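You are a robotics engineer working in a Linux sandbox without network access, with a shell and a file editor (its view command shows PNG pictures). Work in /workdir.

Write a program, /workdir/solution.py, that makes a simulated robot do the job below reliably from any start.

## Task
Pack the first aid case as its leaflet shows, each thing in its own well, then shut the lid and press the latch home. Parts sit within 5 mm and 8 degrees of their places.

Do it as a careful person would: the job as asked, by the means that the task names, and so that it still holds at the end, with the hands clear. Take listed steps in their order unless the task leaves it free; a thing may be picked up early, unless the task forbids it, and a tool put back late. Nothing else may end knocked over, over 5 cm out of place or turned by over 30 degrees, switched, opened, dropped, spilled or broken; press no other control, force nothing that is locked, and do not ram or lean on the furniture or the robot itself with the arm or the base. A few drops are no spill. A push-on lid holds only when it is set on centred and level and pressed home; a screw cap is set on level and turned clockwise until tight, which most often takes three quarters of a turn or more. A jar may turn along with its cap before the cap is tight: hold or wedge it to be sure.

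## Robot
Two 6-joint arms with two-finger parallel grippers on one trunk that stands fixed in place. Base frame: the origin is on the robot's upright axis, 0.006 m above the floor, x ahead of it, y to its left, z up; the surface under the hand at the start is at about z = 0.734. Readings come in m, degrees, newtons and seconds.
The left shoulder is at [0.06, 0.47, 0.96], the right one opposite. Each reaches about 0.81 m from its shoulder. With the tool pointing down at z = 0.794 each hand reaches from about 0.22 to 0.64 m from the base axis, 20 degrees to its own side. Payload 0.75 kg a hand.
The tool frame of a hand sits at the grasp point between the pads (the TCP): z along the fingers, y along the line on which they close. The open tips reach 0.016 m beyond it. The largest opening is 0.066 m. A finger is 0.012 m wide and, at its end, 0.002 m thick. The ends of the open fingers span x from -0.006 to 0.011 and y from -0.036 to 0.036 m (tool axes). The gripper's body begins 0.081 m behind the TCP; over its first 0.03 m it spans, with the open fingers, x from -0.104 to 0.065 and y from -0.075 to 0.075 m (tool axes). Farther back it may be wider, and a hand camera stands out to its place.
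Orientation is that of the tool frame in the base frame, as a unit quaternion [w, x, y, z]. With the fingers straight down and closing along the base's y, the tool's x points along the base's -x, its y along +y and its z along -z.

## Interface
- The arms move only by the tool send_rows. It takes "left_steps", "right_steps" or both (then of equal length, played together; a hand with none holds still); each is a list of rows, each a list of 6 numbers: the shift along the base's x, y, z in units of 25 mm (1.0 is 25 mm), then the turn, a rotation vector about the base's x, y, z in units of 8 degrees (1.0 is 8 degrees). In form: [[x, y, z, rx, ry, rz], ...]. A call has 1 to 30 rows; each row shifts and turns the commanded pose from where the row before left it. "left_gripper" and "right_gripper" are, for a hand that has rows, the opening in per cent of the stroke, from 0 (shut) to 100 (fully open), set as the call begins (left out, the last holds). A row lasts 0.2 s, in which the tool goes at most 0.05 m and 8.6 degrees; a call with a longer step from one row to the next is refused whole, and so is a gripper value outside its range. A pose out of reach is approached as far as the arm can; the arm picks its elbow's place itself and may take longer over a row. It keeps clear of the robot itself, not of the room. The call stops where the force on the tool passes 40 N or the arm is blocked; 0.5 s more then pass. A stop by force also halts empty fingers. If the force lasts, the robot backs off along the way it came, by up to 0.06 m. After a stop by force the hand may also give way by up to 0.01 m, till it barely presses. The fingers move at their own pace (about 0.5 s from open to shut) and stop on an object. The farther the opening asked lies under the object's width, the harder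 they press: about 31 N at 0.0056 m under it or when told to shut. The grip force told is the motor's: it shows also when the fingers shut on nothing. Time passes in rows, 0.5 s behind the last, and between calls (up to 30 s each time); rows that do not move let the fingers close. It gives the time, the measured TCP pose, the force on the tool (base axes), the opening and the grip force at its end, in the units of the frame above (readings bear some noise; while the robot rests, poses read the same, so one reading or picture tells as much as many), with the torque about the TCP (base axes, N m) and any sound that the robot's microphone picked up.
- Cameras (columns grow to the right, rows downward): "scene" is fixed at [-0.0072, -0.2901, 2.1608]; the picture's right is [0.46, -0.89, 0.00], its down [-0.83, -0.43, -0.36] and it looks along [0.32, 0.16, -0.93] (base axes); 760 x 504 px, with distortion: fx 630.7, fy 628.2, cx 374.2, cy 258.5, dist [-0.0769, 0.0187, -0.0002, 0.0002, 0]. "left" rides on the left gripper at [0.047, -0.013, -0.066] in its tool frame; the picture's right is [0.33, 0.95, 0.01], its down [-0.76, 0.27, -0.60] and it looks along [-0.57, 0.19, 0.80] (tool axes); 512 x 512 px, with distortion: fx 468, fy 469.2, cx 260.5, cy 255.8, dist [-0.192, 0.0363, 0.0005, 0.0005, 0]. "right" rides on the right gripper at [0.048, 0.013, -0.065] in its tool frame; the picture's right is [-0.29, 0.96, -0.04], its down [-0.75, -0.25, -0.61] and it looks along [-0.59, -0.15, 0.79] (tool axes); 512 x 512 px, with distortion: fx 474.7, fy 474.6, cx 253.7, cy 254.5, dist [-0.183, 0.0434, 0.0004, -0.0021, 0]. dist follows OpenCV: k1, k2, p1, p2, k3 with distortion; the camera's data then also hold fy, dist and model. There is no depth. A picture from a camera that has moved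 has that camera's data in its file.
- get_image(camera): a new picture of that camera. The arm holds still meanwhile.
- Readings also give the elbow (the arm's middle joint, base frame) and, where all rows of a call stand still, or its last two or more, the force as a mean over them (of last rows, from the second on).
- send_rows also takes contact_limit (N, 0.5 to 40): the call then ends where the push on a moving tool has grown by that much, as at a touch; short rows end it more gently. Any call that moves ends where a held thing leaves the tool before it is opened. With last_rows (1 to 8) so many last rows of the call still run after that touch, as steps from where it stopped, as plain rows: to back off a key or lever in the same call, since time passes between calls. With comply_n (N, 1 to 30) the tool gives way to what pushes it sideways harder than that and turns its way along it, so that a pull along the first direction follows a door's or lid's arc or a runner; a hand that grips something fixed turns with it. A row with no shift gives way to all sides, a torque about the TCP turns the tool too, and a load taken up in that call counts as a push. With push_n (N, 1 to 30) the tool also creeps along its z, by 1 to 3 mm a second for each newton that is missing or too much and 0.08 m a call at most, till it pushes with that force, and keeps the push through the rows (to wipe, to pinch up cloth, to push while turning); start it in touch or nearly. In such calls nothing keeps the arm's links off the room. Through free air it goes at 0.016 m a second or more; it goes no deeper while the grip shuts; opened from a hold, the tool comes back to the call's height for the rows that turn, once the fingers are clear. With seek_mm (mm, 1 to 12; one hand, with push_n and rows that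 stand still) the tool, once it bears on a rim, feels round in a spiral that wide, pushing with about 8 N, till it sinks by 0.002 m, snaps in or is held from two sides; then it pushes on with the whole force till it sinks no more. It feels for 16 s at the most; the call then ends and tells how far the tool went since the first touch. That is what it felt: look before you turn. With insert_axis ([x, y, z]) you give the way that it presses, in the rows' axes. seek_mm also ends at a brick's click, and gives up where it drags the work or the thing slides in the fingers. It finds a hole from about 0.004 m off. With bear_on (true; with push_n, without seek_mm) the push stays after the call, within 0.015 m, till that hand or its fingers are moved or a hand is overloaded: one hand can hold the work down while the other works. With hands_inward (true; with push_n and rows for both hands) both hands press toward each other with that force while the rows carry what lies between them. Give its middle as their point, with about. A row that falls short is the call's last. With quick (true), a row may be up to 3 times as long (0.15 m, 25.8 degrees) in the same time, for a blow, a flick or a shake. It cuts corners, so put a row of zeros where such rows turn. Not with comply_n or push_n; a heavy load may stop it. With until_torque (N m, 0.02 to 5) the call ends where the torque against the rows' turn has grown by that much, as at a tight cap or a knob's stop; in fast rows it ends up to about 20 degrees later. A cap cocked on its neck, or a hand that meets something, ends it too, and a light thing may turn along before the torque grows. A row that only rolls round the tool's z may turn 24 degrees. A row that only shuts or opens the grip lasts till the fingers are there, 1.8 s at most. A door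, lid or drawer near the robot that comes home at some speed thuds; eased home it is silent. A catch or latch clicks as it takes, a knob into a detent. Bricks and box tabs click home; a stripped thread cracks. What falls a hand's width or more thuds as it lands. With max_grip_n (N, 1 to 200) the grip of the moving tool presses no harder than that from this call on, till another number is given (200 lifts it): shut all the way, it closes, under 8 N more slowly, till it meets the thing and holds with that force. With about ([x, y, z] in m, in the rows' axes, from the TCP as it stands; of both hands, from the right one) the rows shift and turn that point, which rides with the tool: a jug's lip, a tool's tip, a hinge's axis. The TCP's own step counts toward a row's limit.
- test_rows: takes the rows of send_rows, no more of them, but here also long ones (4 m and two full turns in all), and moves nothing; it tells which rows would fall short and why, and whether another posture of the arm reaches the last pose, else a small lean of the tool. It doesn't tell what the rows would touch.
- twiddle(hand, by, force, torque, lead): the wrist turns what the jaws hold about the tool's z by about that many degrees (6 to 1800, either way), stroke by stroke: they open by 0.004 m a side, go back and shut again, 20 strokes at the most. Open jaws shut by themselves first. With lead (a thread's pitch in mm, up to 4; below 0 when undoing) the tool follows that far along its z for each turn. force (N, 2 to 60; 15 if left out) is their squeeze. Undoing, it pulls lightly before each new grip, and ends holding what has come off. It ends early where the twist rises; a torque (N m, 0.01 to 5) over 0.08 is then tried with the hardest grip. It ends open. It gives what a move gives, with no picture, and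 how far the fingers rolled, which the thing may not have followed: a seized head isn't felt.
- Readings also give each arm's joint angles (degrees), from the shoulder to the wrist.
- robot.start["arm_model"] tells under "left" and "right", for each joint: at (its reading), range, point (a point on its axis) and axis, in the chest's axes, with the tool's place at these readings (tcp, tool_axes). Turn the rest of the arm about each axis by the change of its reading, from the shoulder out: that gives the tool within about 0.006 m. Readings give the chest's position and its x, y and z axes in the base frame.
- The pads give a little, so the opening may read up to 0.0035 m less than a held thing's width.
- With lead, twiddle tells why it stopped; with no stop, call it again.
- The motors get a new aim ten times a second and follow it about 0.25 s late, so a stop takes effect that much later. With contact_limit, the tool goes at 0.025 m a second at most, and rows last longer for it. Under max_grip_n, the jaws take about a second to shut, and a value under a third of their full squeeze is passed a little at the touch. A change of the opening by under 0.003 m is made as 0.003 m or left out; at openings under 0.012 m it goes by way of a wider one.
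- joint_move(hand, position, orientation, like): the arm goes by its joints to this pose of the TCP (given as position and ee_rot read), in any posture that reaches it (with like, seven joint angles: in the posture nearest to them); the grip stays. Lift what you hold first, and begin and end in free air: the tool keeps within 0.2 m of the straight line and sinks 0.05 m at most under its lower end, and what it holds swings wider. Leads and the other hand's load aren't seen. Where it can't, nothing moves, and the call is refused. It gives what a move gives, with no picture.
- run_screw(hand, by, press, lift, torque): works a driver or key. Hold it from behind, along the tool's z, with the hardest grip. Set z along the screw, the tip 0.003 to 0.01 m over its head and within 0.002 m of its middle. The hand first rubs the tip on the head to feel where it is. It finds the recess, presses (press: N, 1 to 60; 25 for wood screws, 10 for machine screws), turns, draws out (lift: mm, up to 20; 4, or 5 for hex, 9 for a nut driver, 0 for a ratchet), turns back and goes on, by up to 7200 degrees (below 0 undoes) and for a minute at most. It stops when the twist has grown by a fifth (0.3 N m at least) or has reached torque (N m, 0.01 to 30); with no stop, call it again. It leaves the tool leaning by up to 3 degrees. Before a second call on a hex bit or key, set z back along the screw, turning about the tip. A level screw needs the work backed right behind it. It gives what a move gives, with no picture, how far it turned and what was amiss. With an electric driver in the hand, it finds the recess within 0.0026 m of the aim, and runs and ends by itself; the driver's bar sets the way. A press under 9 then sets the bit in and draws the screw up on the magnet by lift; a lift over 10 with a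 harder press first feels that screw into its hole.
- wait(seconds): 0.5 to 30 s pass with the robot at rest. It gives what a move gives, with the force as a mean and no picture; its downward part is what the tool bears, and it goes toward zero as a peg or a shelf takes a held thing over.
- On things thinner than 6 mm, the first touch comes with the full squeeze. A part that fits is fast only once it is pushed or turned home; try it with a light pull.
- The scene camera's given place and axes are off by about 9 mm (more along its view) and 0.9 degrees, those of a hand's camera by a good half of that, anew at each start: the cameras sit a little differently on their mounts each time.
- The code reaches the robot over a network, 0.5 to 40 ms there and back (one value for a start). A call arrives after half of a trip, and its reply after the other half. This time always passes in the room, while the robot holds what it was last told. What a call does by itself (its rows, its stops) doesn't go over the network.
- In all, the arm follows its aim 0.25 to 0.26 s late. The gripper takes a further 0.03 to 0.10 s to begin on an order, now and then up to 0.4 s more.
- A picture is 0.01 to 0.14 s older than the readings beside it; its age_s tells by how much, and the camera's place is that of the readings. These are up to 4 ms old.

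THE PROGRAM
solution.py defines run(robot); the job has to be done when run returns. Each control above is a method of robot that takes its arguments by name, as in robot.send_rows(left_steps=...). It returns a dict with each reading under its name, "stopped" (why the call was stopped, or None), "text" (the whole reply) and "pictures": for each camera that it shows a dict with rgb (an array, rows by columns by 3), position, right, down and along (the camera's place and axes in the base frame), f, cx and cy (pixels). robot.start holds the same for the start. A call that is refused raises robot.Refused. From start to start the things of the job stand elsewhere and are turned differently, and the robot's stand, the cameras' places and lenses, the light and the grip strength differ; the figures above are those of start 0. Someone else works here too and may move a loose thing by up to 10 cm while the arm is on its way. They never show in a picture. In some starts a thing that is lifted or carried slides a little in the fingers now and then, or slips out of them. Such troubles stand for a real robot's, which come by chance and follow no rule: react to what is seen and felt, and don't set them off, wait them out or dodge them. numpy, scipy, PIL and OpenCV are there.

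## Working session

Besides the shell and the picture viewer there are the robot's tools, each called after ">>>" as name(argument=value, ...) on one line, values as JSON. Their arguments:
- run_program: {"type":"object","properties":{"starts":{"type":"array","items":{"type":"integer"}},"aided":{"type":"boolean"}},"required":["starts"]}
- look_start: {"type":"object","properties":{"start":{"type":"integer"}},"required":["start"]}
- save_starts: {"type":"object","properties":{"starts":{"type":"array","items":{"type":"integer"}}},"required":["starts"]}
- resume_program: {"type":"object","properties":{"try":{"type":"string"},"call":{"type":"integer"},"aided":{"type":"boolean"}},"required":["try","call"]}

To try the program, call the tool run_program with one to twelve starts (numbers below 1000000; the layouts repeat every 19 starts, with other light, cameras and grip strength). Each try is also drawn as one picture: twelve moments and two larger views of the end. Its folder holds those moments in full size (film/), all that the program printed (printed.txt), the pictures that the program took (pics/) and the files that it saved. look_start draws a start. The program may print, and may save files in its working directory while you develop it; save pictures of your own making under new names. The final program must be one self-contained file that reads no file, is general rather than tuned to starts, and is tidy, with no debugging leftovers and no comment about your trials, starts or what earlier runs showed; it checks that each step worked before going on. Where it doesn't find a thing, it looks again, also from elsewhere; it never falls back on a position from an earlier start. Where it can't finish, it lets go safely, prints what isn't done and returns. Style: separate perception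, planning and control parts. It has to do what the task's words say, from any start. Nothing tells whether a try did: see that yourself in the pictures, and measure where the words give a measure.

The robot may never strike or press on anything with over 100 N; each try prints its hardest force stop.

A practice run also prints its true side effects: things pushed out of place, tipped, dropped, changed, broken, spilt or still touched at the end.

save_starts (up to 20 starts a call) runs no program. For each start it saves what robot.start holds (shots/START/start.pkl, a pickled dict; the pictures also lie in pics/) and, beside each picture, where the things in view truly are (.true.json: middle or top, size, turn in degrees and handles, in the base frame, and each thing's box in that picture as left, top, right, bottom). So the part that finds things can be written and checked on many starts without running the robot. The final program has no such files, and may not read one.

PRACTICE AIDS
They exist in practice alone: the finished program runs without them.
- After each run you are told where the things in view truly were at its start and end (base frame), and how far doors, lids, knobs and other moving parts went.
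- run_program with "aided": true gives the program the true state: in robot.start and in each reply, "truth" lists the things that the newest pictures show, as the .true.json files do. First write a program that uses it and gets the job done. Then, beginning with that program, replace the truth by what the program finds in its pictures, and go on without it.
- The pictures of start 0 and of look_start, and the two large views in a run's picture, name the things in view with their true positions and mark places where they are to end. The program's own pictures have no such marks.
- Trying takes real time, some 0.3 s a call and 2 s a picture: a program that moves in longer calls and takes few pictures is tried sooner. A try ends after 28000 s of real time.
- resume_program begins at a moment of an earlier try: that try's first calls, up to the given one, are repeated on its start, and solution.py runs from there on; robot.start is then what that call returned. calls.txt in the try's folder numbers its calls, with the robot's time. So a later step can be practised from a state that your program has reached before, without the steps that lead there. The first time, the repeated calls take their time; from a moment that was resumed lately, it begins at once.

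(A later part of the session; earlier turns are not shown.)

```bash
cd /workdir && cat src/40_find.py
```

```text
# The tints that each colour takes: chroma and its spread, first when pale or shaded, then when full.
PALETTE = np.array([[(-0.09, -0.09, 0.030), (-0.12, -0.13, 0.040)], [(-0.02, -0.06, 0.035), (0.03, 0.07, 0.045)],
                    [(0.14, -0.11, 0.045), (0.11, -0.24, 0.050)], [(0.07, -0.45, 0.070), (0.16, -1.70, 0.120)],
                    [(0.04, 0.22, 0.060), (0.45, 0.80, 0.150)], [(-0.19, 0.01, 0.045), (-0.40, 0.25, 0.110)],
                    [(0.28, -0.28, 0.070), (0.55, -0.80, 0.150)], [(0.45, -0.03, 0.100), (1.30, -0.10, 0.200)],
                    [(-0.35, -0.24, 0.070), (-1.20, -0.60, 0.180)]], np.float32)
IS_TABLE, IS_WHITE, IS_BEIGE, IS_YELLOW, IS_PURPLE, IS_BLUE, IS_BROWN, IS_RED, IS_GREEN, IN_VIEW = range(10)


def palette_odds(tints):
    start, run = PALETTE[:, 0].T, (PALETTE[:, 1] - PALETTE[:, 0]).T
    red, blue = (tints[..., k, None] - start[k] for k in (0, 1))
    part = np.clip((red * run[0] + blue * run[1]) / (run[0] ** 2 + run[1] ** 2), 0, 1)
    return np.exp(-0.5 * ((red - part * run[0]) ** 2 + (blue - part * run[1]) ** 2) / (start[2] + part * run[2]) ** 2)


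def classify(picture):
    """For every second pixel, how well it passes for each colour of the palette (0 to 255)."""
    rgb, valid = picture.gain * cv2.blur(picture.raw, (3, 3))[::2, ::2], picture.valid[::2, ::2]
    light = np.log(rgb.max(-1) + 15)
    light -= np.percentile(light[valid], 50) if valid.any() else 0
    odds = palette_odds(chroma(rgb))
    odds /= np.maximum(odds.max(-1, keepdims=True), 0.03)
    odds[..., IS_WHITE] *= np.clip(2 * light + 2.3, 0, 1)
    return (255 * valid[..., None] * np.dstack([odds, valid])).astype(np.uint8)


def on_plane(camera, rays, height):
    """Where a camera's rays meet a level plane."""
    rays = rays @ camera[:3, :3].T
    return camera[:3, 3] + rays * (height - camera[2, 3]) / np.minimum(rays[..., 2:], -1e-3)


def climb(score, guesses, vary, rounds, random, families=1):
    """Improves the best guesses by ever smaller random changes; gives them with their scores."""
    for size in np.geomspace(1, 0.12, rounds):
        brood = np.concatenate([guesses[None], vary(guesses, size * random.normal(size=(400 // families, len(guesses), 6)))])
        scores = score(brood.reshape((-1,) + guesses.shape[1:])).reshape(brood.shape[:2])
        guesses = brood[scores.argmax(0), np.arange(len(guesses))]
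    return guesses, scores.max(0)


class Pattern:
    """Points on a shape with their colours, and points just around it that should lack them."""

    def __init__(self, kind, random):
        shape, rows = kind.shape, []
        for way in unit(random.normal(size=(150, 3)) + 2.5 * Z * (kind in (CASE, TRAY))):
            eye = shape.middle + way
            rays = shape.middle + random.uniform(-1, 1, (30, 3)) * shape.half - eye
            depth, normal, colour = shape.cast(eye, rays)
            rows.append(np.c_[eye + depth[:, None] * rays, normal, colour][np.isfinite(depth)])
        rows = np.vstack(rows)
        colours = palette_odds(chroma(rows[:, 6:])).argmax(1)
        share = np.bincount(colours)[colours] ** -0.7
        picks = random.choice(len(rows), 200 if kind is CASE else 90, False, share / share.sum())
        self.points, self.normals, self.colours = rows[picks, :3], rows[picks, 3:6], colours[picks]
        ways = unit(random.normal(size=(600, 3)))
        height = shape.skin[:500] @ ways.T
        outermost = (height > height.max(0) - 1.5 * MM) * random.uniform(size=height.shape)
        picks = np.flatnonzero(outermost.any(1))[:90]
        self.ways = ways[outermost[picks].argmax(1)]
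        self.halo, self.contrast = shape.skin[picks] + 5 * MM * self.ways, 0.1 if kind is CASE else 0.6

    def score(self, view, camera, poses, scale):
        """How well a picture bears out each of the poses."""
        poses = scaled(inverse(camera) @ poses, 1 / scale).astype(np.float32)
        towards = unit(inverse(poses)[:, :3, 3])
        u, v = view.cells(carry(poses, self.points.astype(np.float32)))
        facing, agreement = np.maximum(towards @ self.normals.T, 0), view.classes[v, u, self.colours]
        telling = np.maximum(agreement, view.classes[v, u, IN_VIEW]).clip(80)
        inside = (facing * agreement).sum(1) / ((facing * telling).sum(1) + 1e-9)
        u, v = view.cells(carry(poses, self.halo.astype(np.float32)))
        grazing = np.exp(-(towards @ self.ways.T / 0.3) ** 2)
        outside = np.max([view.classes[v, u, colour] for colour in set(self.colours)], 0) / 255
        return inside - self.contrast * (grazing * outside).sum(1) / (grazing.sum(1) + 1e-9)


class Eyes:
    """Takes pictures with the hands' cameras and checks in them what the world believes."""

    def __init__(self, robot, world):
        self.robot, self.world = robot, world
        self.tints = {hand: np.zeros((100, 100)) for hand in HANDS}
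        self.gains = {hand: np.ones(3, np.float32) for hand in HANDS}

    def take(self, hand):
        world = self.world
        picture = Picture(self.robot.get_image(camera=hand)["pictures"][hand])
        picture.hide_fingers(world.mount(hand), world.stances[hand].opening)
        picture.gain = self.gains[hand]
        view = View(hand, picture, world.stances)
        if world.camera(view)[2, 3] > world.table + 0.33:
            self._balance(view)
        view.classes = classify(picture)
        return view

    def _balance(self, view):
        """Set the camera's colour gains so that the commonest tint on the table is the table's."""
        picture, camera = view.picture, self.world.camera(view)
        pixels = np.argwhere(picture.valid[::8, ::8])[:, ::-1] * 8
        spots = on_plane(camera, picture.rays(pixels), self.world.table)
        bare = trace(self.world.solids(camera), picture.rays(pixels), Z)[2] < 0
        u, v = pixels[bare & (np.abs(spots[:, 0] - 0.43) < 0.17) & (np.abs(spots[:, 1] + 0.1) < 0.45)].T
        self.tints[view.hand] += np.histogram2d(*chroma(cv2.blur(picture.rgb, (7, 7))[v, u]).T, 100, [(-0.6, 0.4)] * 2)[0]
        counts = cv2.GaussianBlur(self.tints[view.hand], (0, 0), 2.5)
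        if counts.sum() > 300:
            tint = np.array(np.unravel_index(counts.argmax(), counts.shape)) / 100 - 0.595
            self.gains[view.hand][[0, 2]] = np.exp(1.1 * (chroma(TABLE) - tint))

    def likeness(self, view, thing, pose):
        """The share of a thing, posed so in the camera, that is in view, and how well its colours agree."""
        shape, picture = thing.kind.shape, view.picture
        grid = np.mgrid[-0.9:1:0.3, -0.9:1:0.3, -0.9:1:0.3].reshape(3, -1).T
        points = carry(pose, shape.middle + grid * shape.half)
        rays = points / np.maximum(points[:, 2:], 1e-3)
        depth, _, colour = shape.cast(inverse(pose)[:3, 3], rays @ pose[:3, :3])
        others = self.world.solids(self.world.camera(view), [thing], view.stances)
        seen = (depth < trace(others, rays, Z)[0]) & picture.shows(picture.project(points))
        u, v = view.cells(points[seen])
        agreement = view.classes[v, u, palette_odds(chroma(colour[seen])).argmax(1)] / 255
        rgb = picture.raw[2 * v, 2 * u]
        telling = np.where((rgb.min(-1) > 170) | (rgb.max(-1) < 80), np.maximum(agreement, 0.2), 1)  # glare and deep shade
        return seen.sum() / max(np.isfinite(depth).sum(), 1), agreement.sum() / max(telling.sum(), 1)

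    def examine(self, view, thing):
        """The match of a thing in a view, or None if too little of it is in sight."""
        if self.likeness(view, thing, self.world.seen_from(view, thing))[0] < 0.06:
            return None
        match = self.world.match(view, thing)
        if match is None or match.count < 25:
            return None
        match.share, match.colour = self.likeness(view, thing, match.pose)
        return match

    def confirm(self, view, thing):
        """Whether the view shows the thing where it is believed to be; None if it can't tell."""
        match = self.examine(view, thing)
        if match is None:
            return None
        mark = match.score * np.clip(match.colour / 0.6, 0.58, 1)
        if mark > (0.2 if thing.holder in HANDS else 0.28) and match.surprise < 7:
            self.world.absorb(view, thing, match)
            return True
        return False if match.share > 0.3 else None

    def certain(self, view, thing):
        """Like `confirm`, but for a thing that may not be there at all."""
        match = self.examine(view, thing)
        if match is None or match.share < 0.6 or match.score < thing.kind.proof or match.score * match.colour < 0.22:
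            return False
        self.world.absorb(view, thing, match)
        return True

    def suppose(self, views, thing, pose, spread):
        """How well the views show a thing near a pose in its holder, and where they put it there."""
        world = self.world
        with world.supposing():
            world.put(thing, world.pose(thing.holder) @ pose, spread, thing.holder)
            marks = []
            for view in views + views[:-1]:
                world.forget_drift(view.hand)
                self.confirm(view, thing.holder)
                match = self.examine(view, thing)
                marks.append(match.score * min(match.colour / 0.7, 1) ** 2 if match else 0)
                if match:
                    world.absorb(view, thing, match)
            return np.mean(marks[-len(views):]), inverse(world.pose(thing.holder)) @ world.pose(thing)

    def in_sight(self, view, points):
        camera, world = self.world.camera(view), self.world
        local = carry(inverse(camera), points) / world.scale
        solids = world.solids(camera, (), view.stances)
        solids += [(shape, scaled(inverse(camera) @ pose, 1 / world.scale)) for shape, pose in world.covers()]
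        clear = trace(solids, local / np.maximum(local[:, 2:], 1e-3), Z)[0] > local[:, 2] - 0.01
        return clear & view.picture.shows(view.picture.project(local)) & (local[:, 2] < 0.85)


class Finder:
    """Looks for the table, the leaflet and the things in views, without knowing where they are."""

    def __init__(self, world, eyes):
        self.world, self.eyes = world, eyes
        self.random = np.random.default_rng(0)
        self.patterns = {kind: Pattern(kind, self.random) for kind in [CASE, *(seat.kind for seat in SEATS), LATCH]}

    def _bare(self, views, points):
        """How surely the views show the bare table at each point; 0.4 where none can tell."""
        world, total, count = self.world, 0.04, 0.1
        hiding = [(CASE_BULK, world.within(CASE, np.eye(4)))] + world.covers()
        for view in views:
            camera, shown = inverse(world.camera(view)), view.picture.valid[::2, ::2].astype(np.uint8)
            for shape, pose in hiding:
                outline = np.column_stack(view.cells(carry(camera @ pose, shape.skin * world.scale)))
                cv2.fillConvexPoly(shown, cv2.convexHull(outline.astype(np.int32)), 0)
            u, v = view.cells(carry(camera, points))
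            bare = (view.classes[v, u, IS_TABLE] > 200) & (view.classes[v, u, IS_WHITE] < 80)
            total, count = total + bare * shown[v, u], count + shown[v, u]
        return total / count

    def desk(self, views):
        """Fits the table's outline: bare table just inside it and none just outside."""
        run = np.linspace(-1, 1, 25)
        border = np.vstack([np.c_[run, 0 * run + k][:, ::order] for k in (-1, 1) for order in (1, -1)])
        rings = [border * (DESK + k * MM) for k in (-70, -35, -12, 12, 35, 70)]
        points, signs = np.pad(np.vstack(rings), ((0, 0), (0, 1))) + self.world.table * Z, np.repeat([1, -1], 300)

        def score(poses):
            return self._bare(views, carry(poses, points)) @ signs

        self.world.desk = climb(score, shift(0.57, -0.12)[None], lambda poses, noise: poses @ to_pose(noise * doubt(30, 80, 0, 0, 0, 4)),
                                9, self.random)[0][0]

    def leaflet(self, views):
        """Fits the board by its place, turn and width: it hides the table, which shows all round it."""
        world = self.world
        along, up = np.linspace(-0.5, 0.5, 15), np.linspace(0, 0.35, 8)
        border = np.r_[np.c_[0 * along, along], np.c_[up, 0 * up + 0.5], np.c_[up, 0 * up - 0.5]]
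        outward = np.repeat([(-1, 0), (0, 1), (0, -1)], (15, 8, 8), 0)
        rings = np.pad([border + k * outward for k in (-0.12, -0.05, -0.015, 0.015, 0.05, 0.12)], ((0, 0), (0, 0), (0, 1)))

        def pose(guesses):
            return shift(guesses[..., 0], guesses[..., 1], world.table + 4 * MM) @ turn(2, guesses[..., 2]) @ LEAFLET_LEAN

        def score(guesses):
            points = carry(pose(guesses), rings.reshape(-1, 3) * guesses[:, 3, None, None])
            return self._bare(views, points) @ np.repeat([-1, 1], 3 * len(border)) - ((guesses[:, 3] - 0.42) / 0.03) ** 2

        guesses = self.random.uniform([0.45, -0.75, -0.4, 0.42], [0.85, 0.45, 0.4, 0.42], (2500, 4))
        guesses = guesses[np.argsort(-score(guesses))[:4]]
        guesses, scores = climb(score, guesses, lambda g, noise: g + noise[..., :4] * [0.015, 0.025, 0.08, 0.02], 8, self.random, 4)
        best = guesses[scores.argmax()]
        world.leaflet = leaflet_shape(best[3] + 0.012), pose(best)

    def _use_up(self, views, placed):
        """Strike from the views the colours that these shapes, with their poses and scales, account for."""
        for view in views:
            camera = inverse(self.world.camera(view))
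            for shape, pose, scale in placed:
                pose = scaled(camera @ pose, 1 / scale)
                u, v = view.cells(carry(pose, shape.skin))
                cells = np.mgrid[u.min():u.max():2, v.min():v.max():2].reshape(2, -1).T
                depth, _, colour = shape.cast(inverse(pose)[:3, 3], view.picture.rays(2 * cells) @ pose[:3, :3])
                (u, v), colour = cells[np.isfinite(depth)].T, colour[np.isfinite(depth)]
                used = np.zeros_like(view.classes)
                used[v, u, palette_odds(chroma(colour)).argmax(1)] = used[v, u, IN_VIEW] = 1
                view.classes[cv2.dilate(used, np.ones((3, 3))) > 0] = 0

    def _candidates(self, kind, views, tumbled):
        """The most promising poses of a kind, by its colours alone."""
        world, pattern, random = self.world, self.patterns[kind], self.random
        cameras = [world.camera(view) for view in views]
        key = np.bincount(pattern.colours, np.where(pattern.colours == IS_WHITE, 0.01, 1 + 9 * (pattern.colours == IS_YELLOW))).argmax()
        rests = scaled(np.array(kind.rests), world.scale)
        seeds = [np.zeros((0, 4, 4))]
        for view, camera in zip(views, cameras):
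            cells = np.argwhere(view.classes[..., key] > 150)[:, ::-1]
            spots = carry(inverse(world.desk), on_plane(camera, view.picture.rays(2 * cells), world.table + 0.05))
            cells = cells[np.all(np.abs(spots[:, :2]) < DESK, 1)]
            if len(cells) < 12:
                continue
            count = 1500
            poses = turn(2, random.uniform(0, 2 * np.pi, count)) @ rests[random.integers(-len(rests), len(rests), count).clip(0)]
            poses[:, 2, 3] += world.table
            if tumbled:
                poses = shift(z=random.uniform(0, 0.1, count)) @ poses @ to_pose(random.normal(size=(count, 6)) * doubt(0, 0, 0, 20, 20, 20))
            marks = carry(poses, random.choice(pattern.points[pattern.colours == key], (count, 1)) * world.scale)[:, 0]
            poses[:, :3, 3] += on_plane(camera, view.picture.rays(2 * random.choice(cells, count)), marks[:, 2:]) - marks
            seeds.append(poses[np.argsort(-pattern.score(view, camera, poses, world.scale))[:100]])

        def score(poses):
            scores = [pattern.score(view, camera, poses, world.scale) for view, camera in zip(views, cameras)]
            return np.average(np.sort(scores, 0)[:-4:-1], 0, (5, 3, 2)[:len(views)]) - 0.1 * np.abs(np.abs(poses[:, 2, 2]) - abs(rests[0, 2, 2])) * (not tumbled)

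        def vary(poses, noise):
            steps = noise * doubt(6, 6, 6 * tumbled, 15 * tumbled, 15 * tumbled, 15)
            return shift(*np.moveaxis(poses[:, :3, 3], -1, 0)) @ to_pose(steps) @ scaled(poses, 0)

        def distinct(poses, scores, most):
            chosen = []
            for pose in poses[np.argsort(-scores)[:(scores > 0.2).sum()]]:
                if len(chosen) < most and all(offset(kind, pose, other) > 0.02 for other in chosen):
                    chosen.append(pose)
            return np.array(chosen)

        seeds = np.concatenate(seeds)
        seeds = distinct(seeds, score(seeds), 14)
        return distinct(*climb(score, seeds, vary, 6 + 8 * tumbled, random, 12), 7) if len(seeds) else []

    def _try(self, kind, pose, views, spread):
        """How well the best views show the thing near this pose, and the pose that they give."""
        world, pattern = self.world, self.patterns[kind]
        with world.supposing():
            thing = world.add(kind, pose, spread)
            merits = [pattern.score(view, world.camera(view), pose[None], world.scale)[0] for view in views]
            best, marks = [views[k] for k in np.argsort(merits)[:-4:-1]], []
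            for view in best:
                world.forget_drift(view.hand)
                match = self.eyes.examine(view, thing)
                if match and match.score > 0.2 and match.share > 0.3:
                    world.absorb(view, thing, match)
                    marks.append(match.score * match.colour)
            fitted = shift(*pose[:3, 3]) @ to_pose(world.state[thing.slot]) @ scaled(pose, 0)
        usual = abs(abs(pose[2, 2]) - abs(kind.rests[0][2, 2])) < 0.5
        return sum(sorted(marks)[-2:]) / min(len(views), 2) * (1 if usual else 0.7), fitted

    def things(self, kinds, views, spread, tumbled=False):
        """Adds to the world those of the kinds (one entry for each thing) that the views show."""
        world, wanted, found = self.world, list(kinds), []
        if not views:
            return found
        views = [View(view.hand, view.picture, view.stances, classify(view.picture)) for view in views]
        known = [(thing.kind.shape, world.pose(thing)) for thing in world.things] + world.covers()
        self._use_up(views, [(*pair, world.scale) for pair in known] + ([(*world.leaflet, 1)] if world.leaflet else []))
        for rank in range(3):  # other things have white parts, so the white carton comes last
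            group = [kind for kind in dict.fromkeys(kinds) if {TRAY: 0, WHITE_CARTON: 2}.get(kind, 1) == rank]
            trials = [(*self._try(kind, pose @ turn(2, spin), views, spread), kind) for kind in group
                      for pose in self._candidates(kind, views, tumbled) for spin in (0, np.pi)[:1 + (kind is TRAY)]]
            for mark, pose, kind in sorted(trials, key=lambda trial: -trial[0]):
                free = not any(self._overlap(kind, pose, thing, tumbled) for thing in world.things)
                if mark > 0.4 * kind.proof and kind in wanted and free:
                    wanted.remove(kind)
                    found.append(world.add(kind, pose, spread / 2))
                    self._use_up(views, [(kind.shape, pose, world.scale)])
        return found

    def moved_case(self, view):
        """Looks for the case, with all that is in it, some way from where it was; tells whether it is found."""
        world, case = self.world, self.world.first(CASE)
        before, spread = world.pose(case), doubt(18, 18, 0.3, 0.1, 0.1, 7)

        def mark(pose):
            with world.supposing():
                world.put(case, pose, spread)
                match = self.eyes.examine(view, case)
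                return match.score * min(match.count / 300, 1) if match else 0

        grid = np.mgrid[-0.1:0.11:0.05, -0.1:0.11:0.05, -36:37:18].reshape(3, -1)
        best = max(before @ shift(*grid[:2]) @ turn(2, grid[2] * DEG), key=mark)
        if mark(best) < 0.42:
            return False
        world.put(case, best, spread)
        return self.eyes.confirm(view, case)

    def covers(self, view):
        """Measures by the latch how far it and the lid stand open; tells whether the view shows it."""
        world, camera = self.world, self.world.camera(view)
        poses = world.within(CASE, latch_pose(*np.mgrid[0:116:1, 0:81:5].reshape(2, -1) * DEG))
        guess = poses[self.patterns[LATCH].score(view, camera, poses, world.scale).argmax()]
        with world.supposing():
            thing = world.add(LATCH, guess, doubt(0.7, 2, 2, 6, 0.2, 0.2), world.first(CASE))
            if not self.eyes.confirm(view, thing):
                return False
            pose = scaled(inverse(world.pose(thing.holder)) @ world.pose(thing), 1 / world.scale)
        world.lid, world.latch = np.maximum(cover_angles(pose), 0)
        return True

    def _overlap(self, kind, pose, thing, tumbled):
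        blocks = (CASE_BULK if thing.kind is CASE and not tumbled else thing.kind.shape).blocks
        core = kind.shape.middle + (kind.shape.skin[:100] - kind.shape.middle) * np.linspace(0, 0.7, 100)[:, None]
        points = carry(scaled(inverse(self.world.pose(thing)) @ pose, 1 / self.world.scale), core)
        return block_distance(points[:, None] - blocks[:, :3], blocks[:, 3:]).min() < -0.8 * MM


def offset(kind, a, b):
    """About how far a thing's outer parts move between two poses, apart from its symmetry."""
    return np.linalg.norm(a[:3, 3] - b[:3, 3]) + twist(kind, a, b) * kind.shape.reach


def twist(kind, a, b):
    """The angle between two poses of a thing, apart from its symmetry."""
    turns = (inverse(a) @ b @ kind.symmetry)[:, :3, :3]
    return np.arccos(np.clip((turns[:, 2, 2] if kind.round else (np.trace(turns, 0, 1, 2) - 1) / 2).max(), -1, 1))
```

```bash
cd /workdir && cat src/00_geometry.py src/20_things.py src/35_world.py
```

```text
"""Packs the first aid case as its leaflet shows, shuts the lid and presses the latch home.

The file has five parts: geometry, models of the robot and the things, perception, planning and
control. Lengths are in metres and angles in radians, except in the models' tables (millimetres).
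"""
import itertools
from contextlib import contextmanager
from dataclasses import dataclass, field

import cv2
import numpy as np
from scipy.sparse.csgraph import dijkstra
from scipy.spatial.transform import Rotation

# ==================================================================================================
# Geometry
# ==================================================================================================

MM = 0.001
DEG = np.pi / 180
X, Y, Z = np.eye(3)


def unit(v):
    return v / np.maximum(np.linalg.norm(v, axis=-1, keepdims=True), 1e-12)


def wrap(angle, period=2 * np.pi):
    return (angle + period / 2) % period - period / 2


def shift(x=0.0, y=0.0, z=0.0):
    """Translation as 4 x 4 matrices; like all helpers here it works on batches too."""
    v = np.stack(np.broadcast_arrays(x, y, z), -1)
    pose = np.zeros(v.shape[:-1] + (4, 4)) + np.eye(4)
    pose[..., :3, 3] = v
    return pose


def turn(axis, angle):
    """Rotation about coordinate axis number `axis`."""
    i, j = (axis + 1) % 3, (axis + 2) % 3
    pose = np.zeros(np.shape(angle) + (4, 4)) + np.eye(4)
    pose[..., i, i] = pose[..., j, j] = np.cos(angle)
    pose[..., j, i] = np.sin(angle)
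    pose[..., i, j] = -pose[..., j, i]
    return pose


def inverse(pose):
    result = np.zeros_like(pose) + np.eye(4)
    result[..., :3, :3] = np.swapaxes(pose[..., :3, :3], -1, -2)
    result[..., :3, 3:] = -result[..., :3, :3] @ pose[..., :3, 3:]
    return result


def to_pose(step):
    """Pose from six numbers: a translation and a rotation vector."""
    step = np.asarray(step, float)
    pose = shift(*np.moveaxis(step[..., :3], -1, 0))
    rotation = Rotation.from_rotvec(step[..., 3:].reshape(-1, 3).copy()).as_matrix()
    pose[..., :3, :3] = rotation.reshape(step.shape[:-1] + (3, 3))
    return pose


def to_step(pose):
    vector = Rotation.from_matrix(pose[..., :3, :3].reshape(-1, 3, 3).copy()).as_rotvec()
    return np.concatenate([pose[..., :3, 3], vector.reshape(pose.shape[:-2] + (3,))], -1)


def carry(pose, points):
    """Points (n, 3) taken through one pose or a batch of poses."""
    return points @ np.swapaxes(pose[..., :3, :3], -1, -2) + pose[..., None, :3, 3]


def scaled(pose, factor):
    result = pose.copy()
    result[..., :3, 3] *= np.asarray(factor)[..., None]
    return result


def heading(vector):
    return np.arctan2(vector[..., 1], vector[..., 0])


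@dataclass
class Grasps:
    """Tool poses in a thing's frame, with the width gripped and how poor a hold each gives."""
    poses: np.ndarray
    widths: np.ndarray
    costs: np.ndarray

    @classmethod
    def around(cls, shape, contacts, tilts, backs=(0,)):
        """From contacts (frame with y across the jaws, width, cost), tilted about that y.

        With `backs` the contact comes that much nearer to the fingertips than the pads' middle.
        """
        rows = [(frame @ turn(1, tilt * DEG) @ DOWN @ shift(*-PAD - back * MM * Z), width * MM, cost + 0.08 * back)
                for frame, width, cost in contacts for tilt in tilts for back in backs]
        poses, widths, costs = (np.array(column) for column in zip(*rows))
        points = carry(inverse(poses), shape.edges[::3, :3])
        behind = points[..., 2] < np.where(points[..., 0] > 0.03, -0.05, -0.064)
        clear = ~np.any(behind & (points[..., 0] < 0.07) & (points[..., 0] > -0.03), 1)
        for number in np.flatnonzero(clear):
            tips = [finger_points(side, widths[number] + 8 * MM, np.arange(-24, 17, 4)) for side in (-1, 1)]
            tips = carry(poses[number], np.reshape(tips, (-1, 3)))
            clear[number] = block_distance(tips[:, None] - shape.blocks[:, :3], shape.blocks[:, 3:]).min() > 3 * MM
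        return cls(poses[clear], widths[clear], costs[clear])


@dataclass(eq=False)
class Kind:
    name: str
    shape: Shape
    rests: list = field(default_factory=lambda: [np.eye(4)])  # on a level top, the usual one first
    symmetry: np.ndarray = field(default_factory=lambda: np.eye(4)[None])
    grasps: Grasps = None
    squeeze: float = 20.0
    bites: tuple = (STROKE,)  # how far under its width the jaws close, step by step, till they press
    release: float = 5 * MM  # how far over its width they must open to let it go
    round: bool = False

    @property
    def proof(self):
        """The share of its edges that must show to tell it for sure; white things have nothing else."""
        return {TRAY: 0.55, WHITE_CARTON: 0.45, CASE: 0.5}.get(self, 0.28)


def carton(name, size, colour):
    x, y, z = np.array(size) / 2
    shape = Shape(2.0).box((-x, x), (-y, y), (-z, z), colour).finish()
    contacts = []
    for facing, width, length in ((turn(2, np.pi / 2), 2 * x, y), (np.eye(4), 2 * y, x)):
        for along in np.linspace(10 - length, length - 10, 1 + 2 * int(length / 18)) if width < 55 else ():
            for depth, cost in ((2, 1.0), (7, 0.3), (14, 0.0)):
                contacts.append((facing @ shift(along * MM, 0, (z - depth) * MM), width,
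                                 cost + (along / 40) ** 2 + (width > 48)))
    rests = [shift(z=z * MM), shift(z=x * MM) @ turn(1, np.pi / 2), shift(z=y * MM) @ turn(0, np.pi / 2)]
    return Kind(name, shape, rests, turn(2, np.array([0, np.pi])),
                Grasps.around(shape, contacts, np.arange(-70, 71, 5)), squeeze=8.0)


def cylinder(name, profile, posts, holds, backs=(0,), lies=False, either_end=False, facets=10, **traits):
    """A round thing; `posts` enclose it, `holds` are heights to grip at, with width and cost.

    It may be put down rolled by a multiple of `facets` degrees.
    """
    shape = Shape(2.0).lathe(profile)
    for radius, heights in posts:
        shape.post(0, 0, radius, heights)
    shape.finish()
    rests = [shift(z=shape.half[2]), shift(z=(posts[0][0] - 1.2 * lies) * MM) @ turn(1, np.pi / 2)]
    symmetry = turn(2, np.arange(0, 360, facets) * DEG)
    if either_end:
        symmetry = np.concatenate([symmetry, DOWN @ symmetry])
    contacts = [(shift(z=height * MM) @ turn(2, roll * DEG), width, cost)
                for height, width, cost in holds for roll in range(0, facets, 10)]
    return Kind(name, shape, rests[::-1] if lies else rests, symmetry,
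                Grasps.around(shape, contacts, np.arange(-112.5, 113, 7.5), backs), round=True, **traits)


def bottle(name, colour):
    profile = [(0, -58.6, colour, 0), (21.9, -58.6, colour, 1), (22, -29.9, colour, 0), (22.5, -29.9, GREY, 1),
               (22.5, 16, GREY, 1), (22, 16, colour, 0), (22, 20, colour, 0), (18.9, 33, colour, 0),
               (12.2, 40.5, colour, 0), (12, 42, colour, 0), (14.2, 42, WHITE, 1), (14.2, 57, WHITE, 0),
               (13.1, 58.8, WHITE, 1), (0, 58.8, WHITE, 0)]
    return cylinder(name, profile, [(22.2, (-58.6, 30)), (14.2, (30, 58.6))], [(50, 28.4, 0.0), (5, 44.4, 1.0)])


def bandage(name, radius, half, holds, backs, **traits):
    """A bandage keeps a dent, so the jaws close only a little way into it."""
    upper = [(radius + 0.8, 13.8, WHITE, 1), (radius, 13.8, BEIGE, 0), (radius, half - 2.1, BEIGE, 0),
             (radius - 2.1, half, BEIGE, 1), (0, half, BEIGE, 0)]
    profile = [(r, -z, BEIGE, sharp) for r, z, _, sharp in upper[::-1]] + upper
    return cylinder(name, profile, [(radius, (-half, half))], [(height, 2 * radius, cost) for height, cost in holds],
                    backs, lies=True, either_end=True, **traits)


def pot():
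    profile = [(0, -22.2, RED, 0), (20.5, -22.2, RED, 1), (20.5, -11.1, RED, 0), (21, -11.1, GREY, 1),
               (21, 8, GREY, 1), (21.1, 20.6, RED, 0), (19.9, 22.1, RED, 1), (0, 22.1, RED, 0)]
    return cylinder("red balm pot", profile, [(20.7, (-22.2, 22.2))], [(20, 41.4, 0.8), (15, 41.4, 0.0), (5, 41.4, 0.2)])


def reel():
    profile = [(9.3, -12.3, RED, 0), (10.0, -13.3, RED, 1), (19.2, -13.3, RED, 1), (19.2, -11.7, RED, 0), (19.2, 11.7, GREY, 0),
               (19.2, 13.3, RED, 1), (10.0, 13.3, RED, 1), (9.3, 12.3, RED, 0), (9.3, -12.3, GREY, 0)]
    return cylinder("plaster tape reel", profile, [(19.2, (-13.3, 13.3))], [(9, 38.4, 0.3), (4, 38.4, 0.0)], (0, 5), either_end=True)


def tray():
    shape = Shape().tub(59.6, 76.9, 27.6, 3, LILAC).box((19.1, 21.5), (-74.4, 74.4), (3, 27.6), LILAC)
    shape.box((-57.1, 19.1), (-1.2, 1.2), (3, 25.6), LILAC)
    peg = [(7.9, 3, LILAC, 1), (7.9, 17.2, LILAC, 1), (4.9, 21.1, LILAC, 1), (0, 21.1, LILAC, 0)]
    for side in (-1, 1):
        shape.box((21.5, 57.1), (35.1 * side - 1.2, 35.1 * side + 1.2), (3, 23.6), LILAC)
        shape.lathe(peg, -19.7, 37.6 * side).post(-19.7, 37.6 * side, 7.9, (3, 21.1))
    contacts = [(shift(x * MM, 0, 19 * MM), WALL, abs(x) / 15) for x in (0, -12, -24)]
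    contacts += [(shift(20.3 * MM, y * MM, 19 * MM) @ turn(2, np.pi / 2), WALL, 1.5) for y in (-18, 18)]
    contacts += [(frame @ turn(2, np.pi), width, cost) for frame, width, cost in contacts]
    return Kind("lift out tray", shape.finish(), squeeze=200.0,
                grasps=Grasps.around(shape, contacts, np.arange(-55, 56, 5)))


def case():
    shape = Shape().tub(133, 81.1, RIM, FLOOR, WHITE).box((-7.75, -5.1), (-78.7, 78.7), (FLOOR, 76.1), WHITE)
    for ys in ((-78.7, -73.9), (73.9, 78.7)):
        shape.faces((-130, -7.8), ys, (58.7, LEDGE), WHITE)
        shape.block((-130, -7.8), ys, (58.7, LEDGE)).outline((-130, -7.8), ys, LEDGE)
    wells = [(16.75, y, 20, 20, 47.7, BEIGE) for y in (-51.35, 0, 51.35)]
    wells += [(57.3, 0, 19.5, 41.7, 37.6, YELLOW), (-36.6, 32.6, 19.45, 30.3, 18.7, PURPLE),
              (-91.8, 0, 27.35, 58.9, 18.7, GREY)]
    for x, y, a, b, top, colour in wells:
        shape.walls((x - a, x + a), (y - b, y + b), (FLOOR, top), 3.2, colour)
        shape.frame((x - a, x + a), (y - b, y + b), (FLOOR, top))
        for z in (FLOOR, top - 1.6):
            shape.outline((x - a + 3.2, x + a - 3.2), (y - b + 3.2, y + b - 3.2), z)
    rings = [(103.75, 39.5, 26.3, 42.7, BLUE), (103.75, -39.5, 26.3, 42.7, BROWN), (-36.6, -34.6, 25, 18.7, RED)]
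    for x, y, r, top, colour in rings:
        profile = [(r, FLOOR, colour, 1), (r, top, colour, 1), (r - 1.5, top, colour, 0),
                   (r - 2.9, top - 2, colour, 1), (r - 2.9, FLOOR, colour, 1)]
        shape.lathe(profile, x, y).post(x, y, r, (FLOOR, top), 2.9)
    contacts = [(shift(-6.4 * MM, y * MM, 66 * MM) @ turn(2, np.pi / 2), abs(y) / 50) for y in (-40, 0, 40)]
    contacts += [(shift(x * MM, -79.9 * MM, 85 * MM), 1 + abs(x) / 80) for x in (-80, -40, 20, 60)]
    contacts += [(shift(x * MM, y * MM, 82 * MM) @ turn(2, np.pi / 2), 2.0) for x in (-131.8, 131.8) for y in (-40, 0)]
    contacts = [(frame @ turn(2, flip), WALL, cost) for frame, cost in contacts for flip in (0, np.pi)]
    return Kind("first aid case", shape.finish(), [shift(z=2.5 * MM)], squeeze=200.0,
                grasps=Grasps.around(shape, contacts, np.arange(-60, 61, 10)))


def latch():
    shape = Shape(1.5).box((-38, 38), (-5.8, -3.2), (-34, 3.1), GREEN)
    shape.faces((-38, 38), (-3.2, 3), (-3, 3), GREEN)
    for a, b in ((11.6, 4.2), (4.2, 11.6)):
        shape.faces((-a, a), (-6, -5.8), (-13.2 - b, -13.2 + b), WHITE)
    arm = np.array([(0, 0, 11.6), (4.2, 0, 11.6), (4.2, 0, 4.2), (11.6, 0, 4.2), (11.6, 0, 0)])
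    for mirror, k in itertools.product(itertools.product((-1, 1), (1,), (-1, 1)), range(4)):
        shape.line(*arm[k:k + 2] * mirror + (0, -6, -13.2))
    return Kind("latch", shape.finish())


FLOOR, LEDGE, RIM = 4.0, 61.6, 93.05
HINGE, LATCH_PIVOT = shift(0, 83.6 * MM, 95.5 * MM), shift(0, -169.3 * MM, 10.8 * MM)
LID = Shape().box((-133, 133), (-165, -2.5), (-2.5, 41), WHITE).block((-56, 56), (-92, -35), (41, 56)).finish()
LATCH_FACE = np.array([0, -5.8, -27]) * MM  # where the latch is pressed
CASE_BULK = Shape().box((-133, 133), (-88, 88), (-2, RIM), WHITE).finish()
CASE, LATCH, TRAY, POT, REEL = case(), latch(), tray(), pot(), reel()
WHITE_CARTON = carton("white dressing carton", (45.4, 108.5, 35.5), WHITE)
PURPLE_CARTON = carton("purple lozenge carton", (29.6, 51.3, 49.3), PURPLE)
YELLOW_CARTON = carton("yellow plaster carton", (29.6, 73.9, 76.9), YELLOW)
SALINE, ANTISEPTIC = bottle("small saline bottle", (150, 190, 225)), bottle("small antiseptic bottle", BROWN)
LONG_BANDAGE = bandage("long crepe bandage", 14.9, 49.3, [(39, 0.4), (32, 0.1), (22, 0.0)], (0, 4),
                       bites=(4.5 * MM, 8 * MM), release=2 * MM)
SHORT_BANDAGE = bandage("short crepe bandage", 13.9, 29.6, [(0, 0.0)], (3, 6), facets=180,
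                        bites=(6.5 * MM, 10 * MM), release=-2 * MM)


@dataclass(eq=False)
class Seat:
    """Where a thing belongs in its holder, and the ways in which it may be let go there."""
    kind: Kind
    holder: Kind
    foot: tuple  # the middle of its underside
    depth: float  # how far its well or peg guides it
    leans: tuple = ()  # degrees that it may still lean when let go
    gaps: tuple = (0,)  # how far above the bottom it may be let go
    fall: float = 0.1  # the cost of each mm of that
    rest: int = 0
    facing: float = 0.0
    play: tuple = (1, 1, 0.7, 1, 1, 2)  # mm and degrees

    @property
    def pose(self):
        return shift(*np.array(self.foot) * MM) @ turn(2, self.facing) @ self.kind.rests[self.rest]

    def takes(self, pose, ideal):
        """Whether a thing at this pose can only be in the seat."""
        miss = (pose - ideal)[:3, 3] / MM
        return (np.hypot(*miss[:2]) < 2 + 2.5 * self.play[0] and abs(miss[2]) < 2.5 + 0.15 * self.depth
                and twist(self.kind, pose, ideal) < (3 + 2 * max(self.play[3:])) * DEG)

    def releases(self):
        """Poses in the holder and their costs."""
        tips = [(0, 0)] + list(itertools.product(self.leans, np.arange(0, 360, 45 if self.kind.round else 90)))
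        foot, rows = shift(*np.array(self.foot) * MM), []
        for (lean, towards), gap in itertools.product(tips, self.gaps):
            tip = turn(2, towards * DEG) @ turn(1, lean * DEG) @ turn(2, -towards * DEG)
            pose = foot @ tip @ inverse(foot) @ self.pose
            sunk = [carry(p, self.kind.shape.edges[:, :3])[:, 2].min() for p in (self.pose, pose)]
            rows.append((shift(z=gap * MM + sunk[0] - sunk[1]) @ pose, 0.2 * lean + self.fall * (gap - self.gaps[0])))
        return (np.array(column) for column in zip(*rows))


# The leaflet's steps in their order; within a step the order is free.
STEPS = (
    [Seat(WHITE_CARTON, CASE, (-91.8, 0, FLOOR), 14.7, (4, 8, 12), (0, 8, 17, 26, 35)),
     Seat(PURPLE_CARTON, CASE, (-36.6, 32.6, FLOOR), 14.7, (4, 8), (0, 8, 17, 26)),
     Seat(POT, CASE, (-36.6, -34.6, FLOOR), 14.7, (4, 8), (0, 8, 17, 26))],
    [Seat(YELLOW_CARTON, CASE, (57.3, 0, FLOOR), 33.6, (3,), (2, 10, 18))],
    [Seat(LONG_BANDAGE, CASE, (16.75, y, FLOOR), 43.7, (), (2, 12, 24), rest=1, play=(2.2, 2.2, 1, 3, 3, 2))
     for y in (51.35, 0, -51.35)],
    [Seat(SALINE, CASE, (103.75, 39.5, FLOOR), 38.7, (), (1, 10)),
     Seat(ANTISEPTIC, CASE, (103.75, -39.5, FLOOR), 38.7, (), (1, 10))],
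    [Seat(TRAY, CASE, (-69.2, 0, LEDGE), RIM - LEDGE)],
    [Seat(SHORT_BANDAGE, TRAY, (39.3, 0, 3), 24.6, (), (9, 12, 15, 19), fall=0.45, facing=np.pi / 2,
          play=(3, 3, 1, 1, 1, 4)),
     *(Seat(REEL, TRAY, (-19.7, y, 3), 18.1, (), (1, 6, 12)) for y in (37.6, -37.6))],
)
TRAY_SEAT = STEPS[4][0]
SEATS = [seat for step in STEPS for seat in step]
DESK = np.array([0.35, 0.6])  # half the table's top


def lid_pose(angle):
    return HINGE @ turn(0, -np.asarray(angle))


def latch_pose(lid, angle):
    return lid_pose(lid) @ LATCH_PIVOT @ turn(0, -np.asarray(angle))


def cover_angles(pose):
    """How far lid and latch stand open, from the latch's pose in the case."""
    lid = wrap(heading(LATCH_PIVOT[1:3, 3]) - heading((pose - HINGE)[1:3, 3]))
    return lid, wrap(-heading(pose[1:3, 1]) - lid)


def leaflet_shape(width):
    """The leaflet's board; it leans back from its lower edge, which lies along y."""
    return Shape(8.0).box((0, 0.75 * width / MM), (-width / 2 / MM, width / 2 / MM), (-4, 0), PAPER).finish()


LEAFLET_LEAN = turn(1, -62 * DEG)


@dataclass(eq=False)
class Thing:
    kind: Kind
    slot: slice  # its six numbers in the world's state
    holder: object = None  # None on the table, else a hand or another thing
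    anchor: np.ndarray = None  # pose in the holder, before the state's correction
    seat: Seat = None  # set once it is packed
    astray: bool = False  # it has to be looked for


@dataclass
class Stance:
    """What an arm reads: joint angles, the way each joint last moved, the gripper's opening."""
    q: np.ndarray
    sense: np.ndarray
    opening: float


@dataclass
class View:
    hand: str
    picture: Picture
    stances: dict
    classes: np.ndarray = None

    def cells(self, points):
        """Column and row in `classes` of points in the camera's frame."""
        cells = np.clip(self.picture.project(points) / 2 + 0.5, 0, self.picture.size // 2 - 1).astype(int)
        return cells[..., 0], cells[..., 1]


ARM_DOUBT = np.r_[np.array([1.5, 0.8, 0.8, 3.2, 1.5, 3.2]) * DEG,  # zero error of each joint
                  np.array([0.05, 0.05, 0.07, 0.15, 0.08, 0.15]) * DEG,  # its play
                  np.array([0.05, 0.05, 0.07, 0.12, 0.12, 0.15]) * DEG,  # its error of the moment
                  [4 * MM] * 3, [0.4 * DEG] * 3]  # the camera on its mount
ZERO, PLAY, DRIFT, MOUNT = ({hand: slice(24 * h + 6 * k, 24 * h + 6 * k + 6) for h, hand in enumerate(HANDS)}
                            for k in range(4))
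HEIGHT, SCALE = 48, 49


def doubt(x, y, z, about_x, about_y, about_z):
    return np.array([x * MM, y * MM, z * MM, about_x * DEG, about_y * DEG, about_z * DEG])


def read_tool(reply, hand):
    pose = shift(*reply[f"{hand}_position"])
    pose[:3, :3] = Rotation.from_quat(np.roll(reply[f"{hand}_ee_rot"], -1)).as_matrix()
    return pose


def read_camera(picture):
    pose = shift(*picture["position"])
    pose[:3, :3] = Rotation.from_matrix(np.array([picture[k] for k in ("right", "down", "along")]).T).as_matrix()
    return pose


def read_joints(reply, hand):
    """From the tool's pose, which is read more finely than the angles are."""
    return solve_joints(hand, read_tool(reply, hand))


class World:
    """A Kalman filter over the errors of arms and cameras, the table and the poses of all things."""

    def __init__(self, start):
        self.mounts = {hand: inverse(read_tool(start, hand)) @ read_camera(start["pictures"][hand]) for hand in HANDS}
        self.stances = {hand: Stance(read_joints(start, hand), np.zeros(6), start[f"{hand}_width"]) for hand in HANDS}
        self.lenses = {hand: Picture(start["pictures"][hand]) for hand in HANDS}
        for hand, lens in self.lenses.items():
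            border = cv2.erode(lens.valid.astype(np.uint8), np.ones((41, 41)), borderValue=0)
            lens.valid = (border > 0) & ~lens.fingers(self.mounts[hand], STROKE, 20)
        self.state = np.r_[np.zeros(48), 0.738, 0.98]
        self.covariance = np.diag(np.r_[ARM_DOUBT, ARM_DOUBT, 0.012, 0.04] ** 2)
        self.things = []
        self.lid, self.latch = 110 * DEG, 70 * DEG
        self.desk = shift(0.57, 0.02) @ turn(2, 4 * DEG)  # the middle of the table, at first with its walls as near as may be
        self.leaflet = None  # shape and pose
        self.unknown = 0.3  # how tall the things on the table may be that are not found yet

    @property
    def table(self):
        return self.state[HEIGHT]

    @property
    def scale(self):
        return self.state[SCALE]

    def all(self, kind):
        return [thing for thing in self.things if thing.kind is kind]

    def first(self, kind):
        return next(iter(self.all(kind)), None)

    def zero(self, hand):
        return self.state[ZERO[hand]]

    def joints(self, hand, state=None, stances=None):
        state, stance = self.state if state is None else state, (stances or self.stances)[hand]
        return stance.q + state[..., ZERO[hand]] - stance.sense * state[..., PLAY[hand]] + state[..., DRIFT[hand]]

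    def tool(self, hand, state=None, stances=None):
        return tool_pose(hand, self.joints(hand, state, stances))

    def mount(self, hand, state=None):
        return self.mounts[hand] @ to_pose((self.state if state is None else state)[..., MOUNT[hand]])

    def camera(self, view, state=None):
        return self.tool(view.hand, state, view.stances) @ self.mount(view.hand, state)

    def pose(self, thing, state=None, stances=None):
        state = self.state if state is None else state
        frame, stretch = self._holder_frame(thing.holder, state, stances)
        place = shift(*np.moveaxis(thing.anchor[:3, 3] * stretch, -1, 0))
        return frame @ place @ to_pose(state[..., thing.slot]) @ scaled(thing.anchor, 0)

    def _holder_frame(self, holder, state, stances):
        """The holder's pose, and how an offset from it grows with the size of the things."""
        growth = state[..., SCALE, None] - 1
        if holder is None:
            return shift(z=state[..., HEIGHT]), 1 + growth * Z
        if holder in HANDS:
            return self.tool(holder, state, stances), 1 + 0 * growth
        return self.pose(holder, state, stances), 1 + growth

    def within(self, kind, pose):
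        """A pose in the model of the case or the tray, taken to the base frame."""
        return self.pose(self.first(kind)) @ scaled(pose, self.scale)

    def holder_pose(self, seat):
        """The pose of the seat's holder, once that is packed itself."""
        if seat.holder is TRAY and not self.filled(TRAY_SEAT):
            return self.within(CASE, TRAY_SEAT.pose)
        return self.pose(self.first(seat.holder))

    def seat_pose(self, seat):
        return self.holder_pose(seat) @ scaled(seat.pose, self.scale)

    def filled(self, seat):
        return any(thing.seat is seat for thing in self.things)

    def contents(self, holder):
        direct = [thing for thing in self.things if thing.holder is holder]
        return direct + [inner for thing in direct for inner in self.contents(thing)]

    def load(self, hand):
        return next((thing for thing in self.things if thing.holder == hand), None)

    def in_hand(self, thing):
        return inverse(self.tool(thing.holder)) @ self.pose(thing)

    def points(self, thing, pose=None, most=150):
        return carry(self.pose(thing) if pose is None else pose, thin_out(thing.kind.shape.skin, most) * self.scale)

    def covers(self):
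        """Shape and pose of the lid and of the latch."""
        if not self.first(CASE):
            return []
        return [(LID, self.within(CASE, lid_pose(self.lid))), (LATCH.shape, self.within(CASE, latch_pose(self.lid, self.latch)))]

    def solids(self, camera, without=(), stances=None):
        """All that can hide a thing from a camera, as shapes with poses in it, in model units."""
        stances = stances or self.stances
        placed = [(thing.kind.shape, self.pose(thing, None, stances)) for thing in self.things if thing not in without]
        placed += [(hand_shape(stances[hand].opening, self.scale), self.tool(hand, None, stances)) for hand in HANDS]
        placed += [] if self.first(LATCH) else self.covers()[1:]
        return [(shape, scaled(inverse(camera) @ pose, 1 / self.scale)) for shape, pose in placed]

    def add(self, kind, pose, spread, holder=None):
        count = len(self.state)
        thing = Thing(kind, slice(count, count + 6))
        self.state, self.covariance = np.pad(self.state, (0, 6)), np.pad(self.covariance, (0, 6))
        self.things.append(thing)
        self.put(thing, pose, spread, holder)
        return thing

    @contextmanager
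    def supposing(self):
        """Whatever is added, moved or learnt inside this block is forgotten after it."""
        before = self.state.copy(), self.covariance.copy(), list(self.things), self.lid, self.latch
        fields = [dict(vars(thing)) for thing in self.things]
        try:
            yield
        finally:
            self.state, self.covariance, self.things, self.lid, self.latch = before
            for thing, values in zip(self.things, fields):
                vars(thing).update(values)

    def uncertainty(self, quantity):
        """The covariance of something that depends on the state."""
        values = quantity(self.state + 1e-5 * np.eye(len(self.state) + 1)[:, 1:])
        slope = (values[1:] - values[0]) / 1e-5
        return slope.T @ self.covariance @ slope

    def missing(self):
        kinds = [CASE] + [seat.kind for seat in SEATS]
        for thing in self.things:
            kinds.remove(thing.kind)
        return kinds

    def put(self, thing, pose, spread, holder=None):
        """Believe afresh that the thing is at this pose; `spread` is along the holder's axes."""
        frame, stretch = self._holder_frame(holder, self.state, None)
        thing.holder, thing.anchor = holder, inverse(frame) @ pose
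        thing.anchor[:3, 3] /= stretch
        self._fade(thing.slot, 0.0, np.zeros(6))
        self.loosen(thing, spread)

    def loosen(self, thing, spread):
        """Allow that the thing has moved; one that is held turns about the pads."""
        root = np.diag(spread)
        if thing.holder in HANDS:
            root[:3, 3:] = np.cross(root[3:, 3:], thing.anchor[:3, 3] - PAD).T
        self.covariance[thing.slot, thing.slot] += root @ root.T

    def _fade(self, slot, kept, spread):
        self.state[slot] *= kept
        self.covariance[slot] *= kept
        self.covariance[:, slot] *= kept
        self.covariance[slot, slot] += np.diag((1 - kept ** 2) * spread ** 2)

    def move(self, hand, q, opening):
        """Take in new readings of an arm."""
        before = self.stances[hand]
        change = q - before.q
        self.stances = {**self.stances, hand: Stance(q, np.clip(before.sense + change / (0.2 * DEG), -1, 1), opening)}
        self.forget_drift(hand, np.exp(-np.linalg.norm(change) / (25 * DEG)))

    def forget_drift(self, hand, kept=0.0):
        self._fade(DRIFT[hand], kept, ARM_DOUBT[12:18])

    def seen_from(self, view, thing, state=None):
        """The thing's pose in the camera, in the units of its model."""
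        state = self.state if state is None else state
        return scaled(inverse(self.camera(view, state)) @ self.pose(thing, state, view.stances), 1 / state[..., SCALE])

    def _linearise(self, view, thing, about, state):
        nudged = state + 1e-5 * np.eye(len(state) + 1)[:, 1:]
        steps = to_step(inverse(about) @ self.seen_from(view, thing, nudged))
        return steps[0], (steps[1:] - steps[0]).T / 1e-5

    def match(self, view, thing):
        """Fit the thing's model to the picture, within what is believed of its pose."""
        believed = self.seen_from(view, thing)
        slope = self._linearise(view, thing, believed, self.state)[1]
        spread = np.linalg.cholesky(slope @ self.covariance @ slope.T + np.diag(MODEL_DOUBT ** 2))
        camera = self.camera(view)
        return fit_pose(view.picture, thing.kind.shape, believed, spread, self.solids(camera, [thing], view.stances), camera[2, :3])

    def absorb(self, view, thing, match):
        """Correct the state by a match."""
        damping = np.linalg.inv(np.eye(6) + match.normal * MODEL_DOUBT ** 2)
        normal, pull, state = damping @ match.normal, damping @ match.pull, self.state
        for _ in range(3):
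            step, slope = self._linearise(view, thing, match.about, state)
            lever = self.covariance @ slope.T
            gain = lever @ np.linalg.inv(np.eye(6) + normal @ slope @ lever)
            state = self.state + gain @ (pull - normal @ (step + slope @ (self.state - state)))
        shrink = gain @ normal @ lever.T
        self.state, self.covariance = state, self.covariance - (shrink + shrink.T) / 2


MODEL_DOUBT = doubt(0.25, 0.25, 0.25, 0.08, 0.08, 0.08)
```

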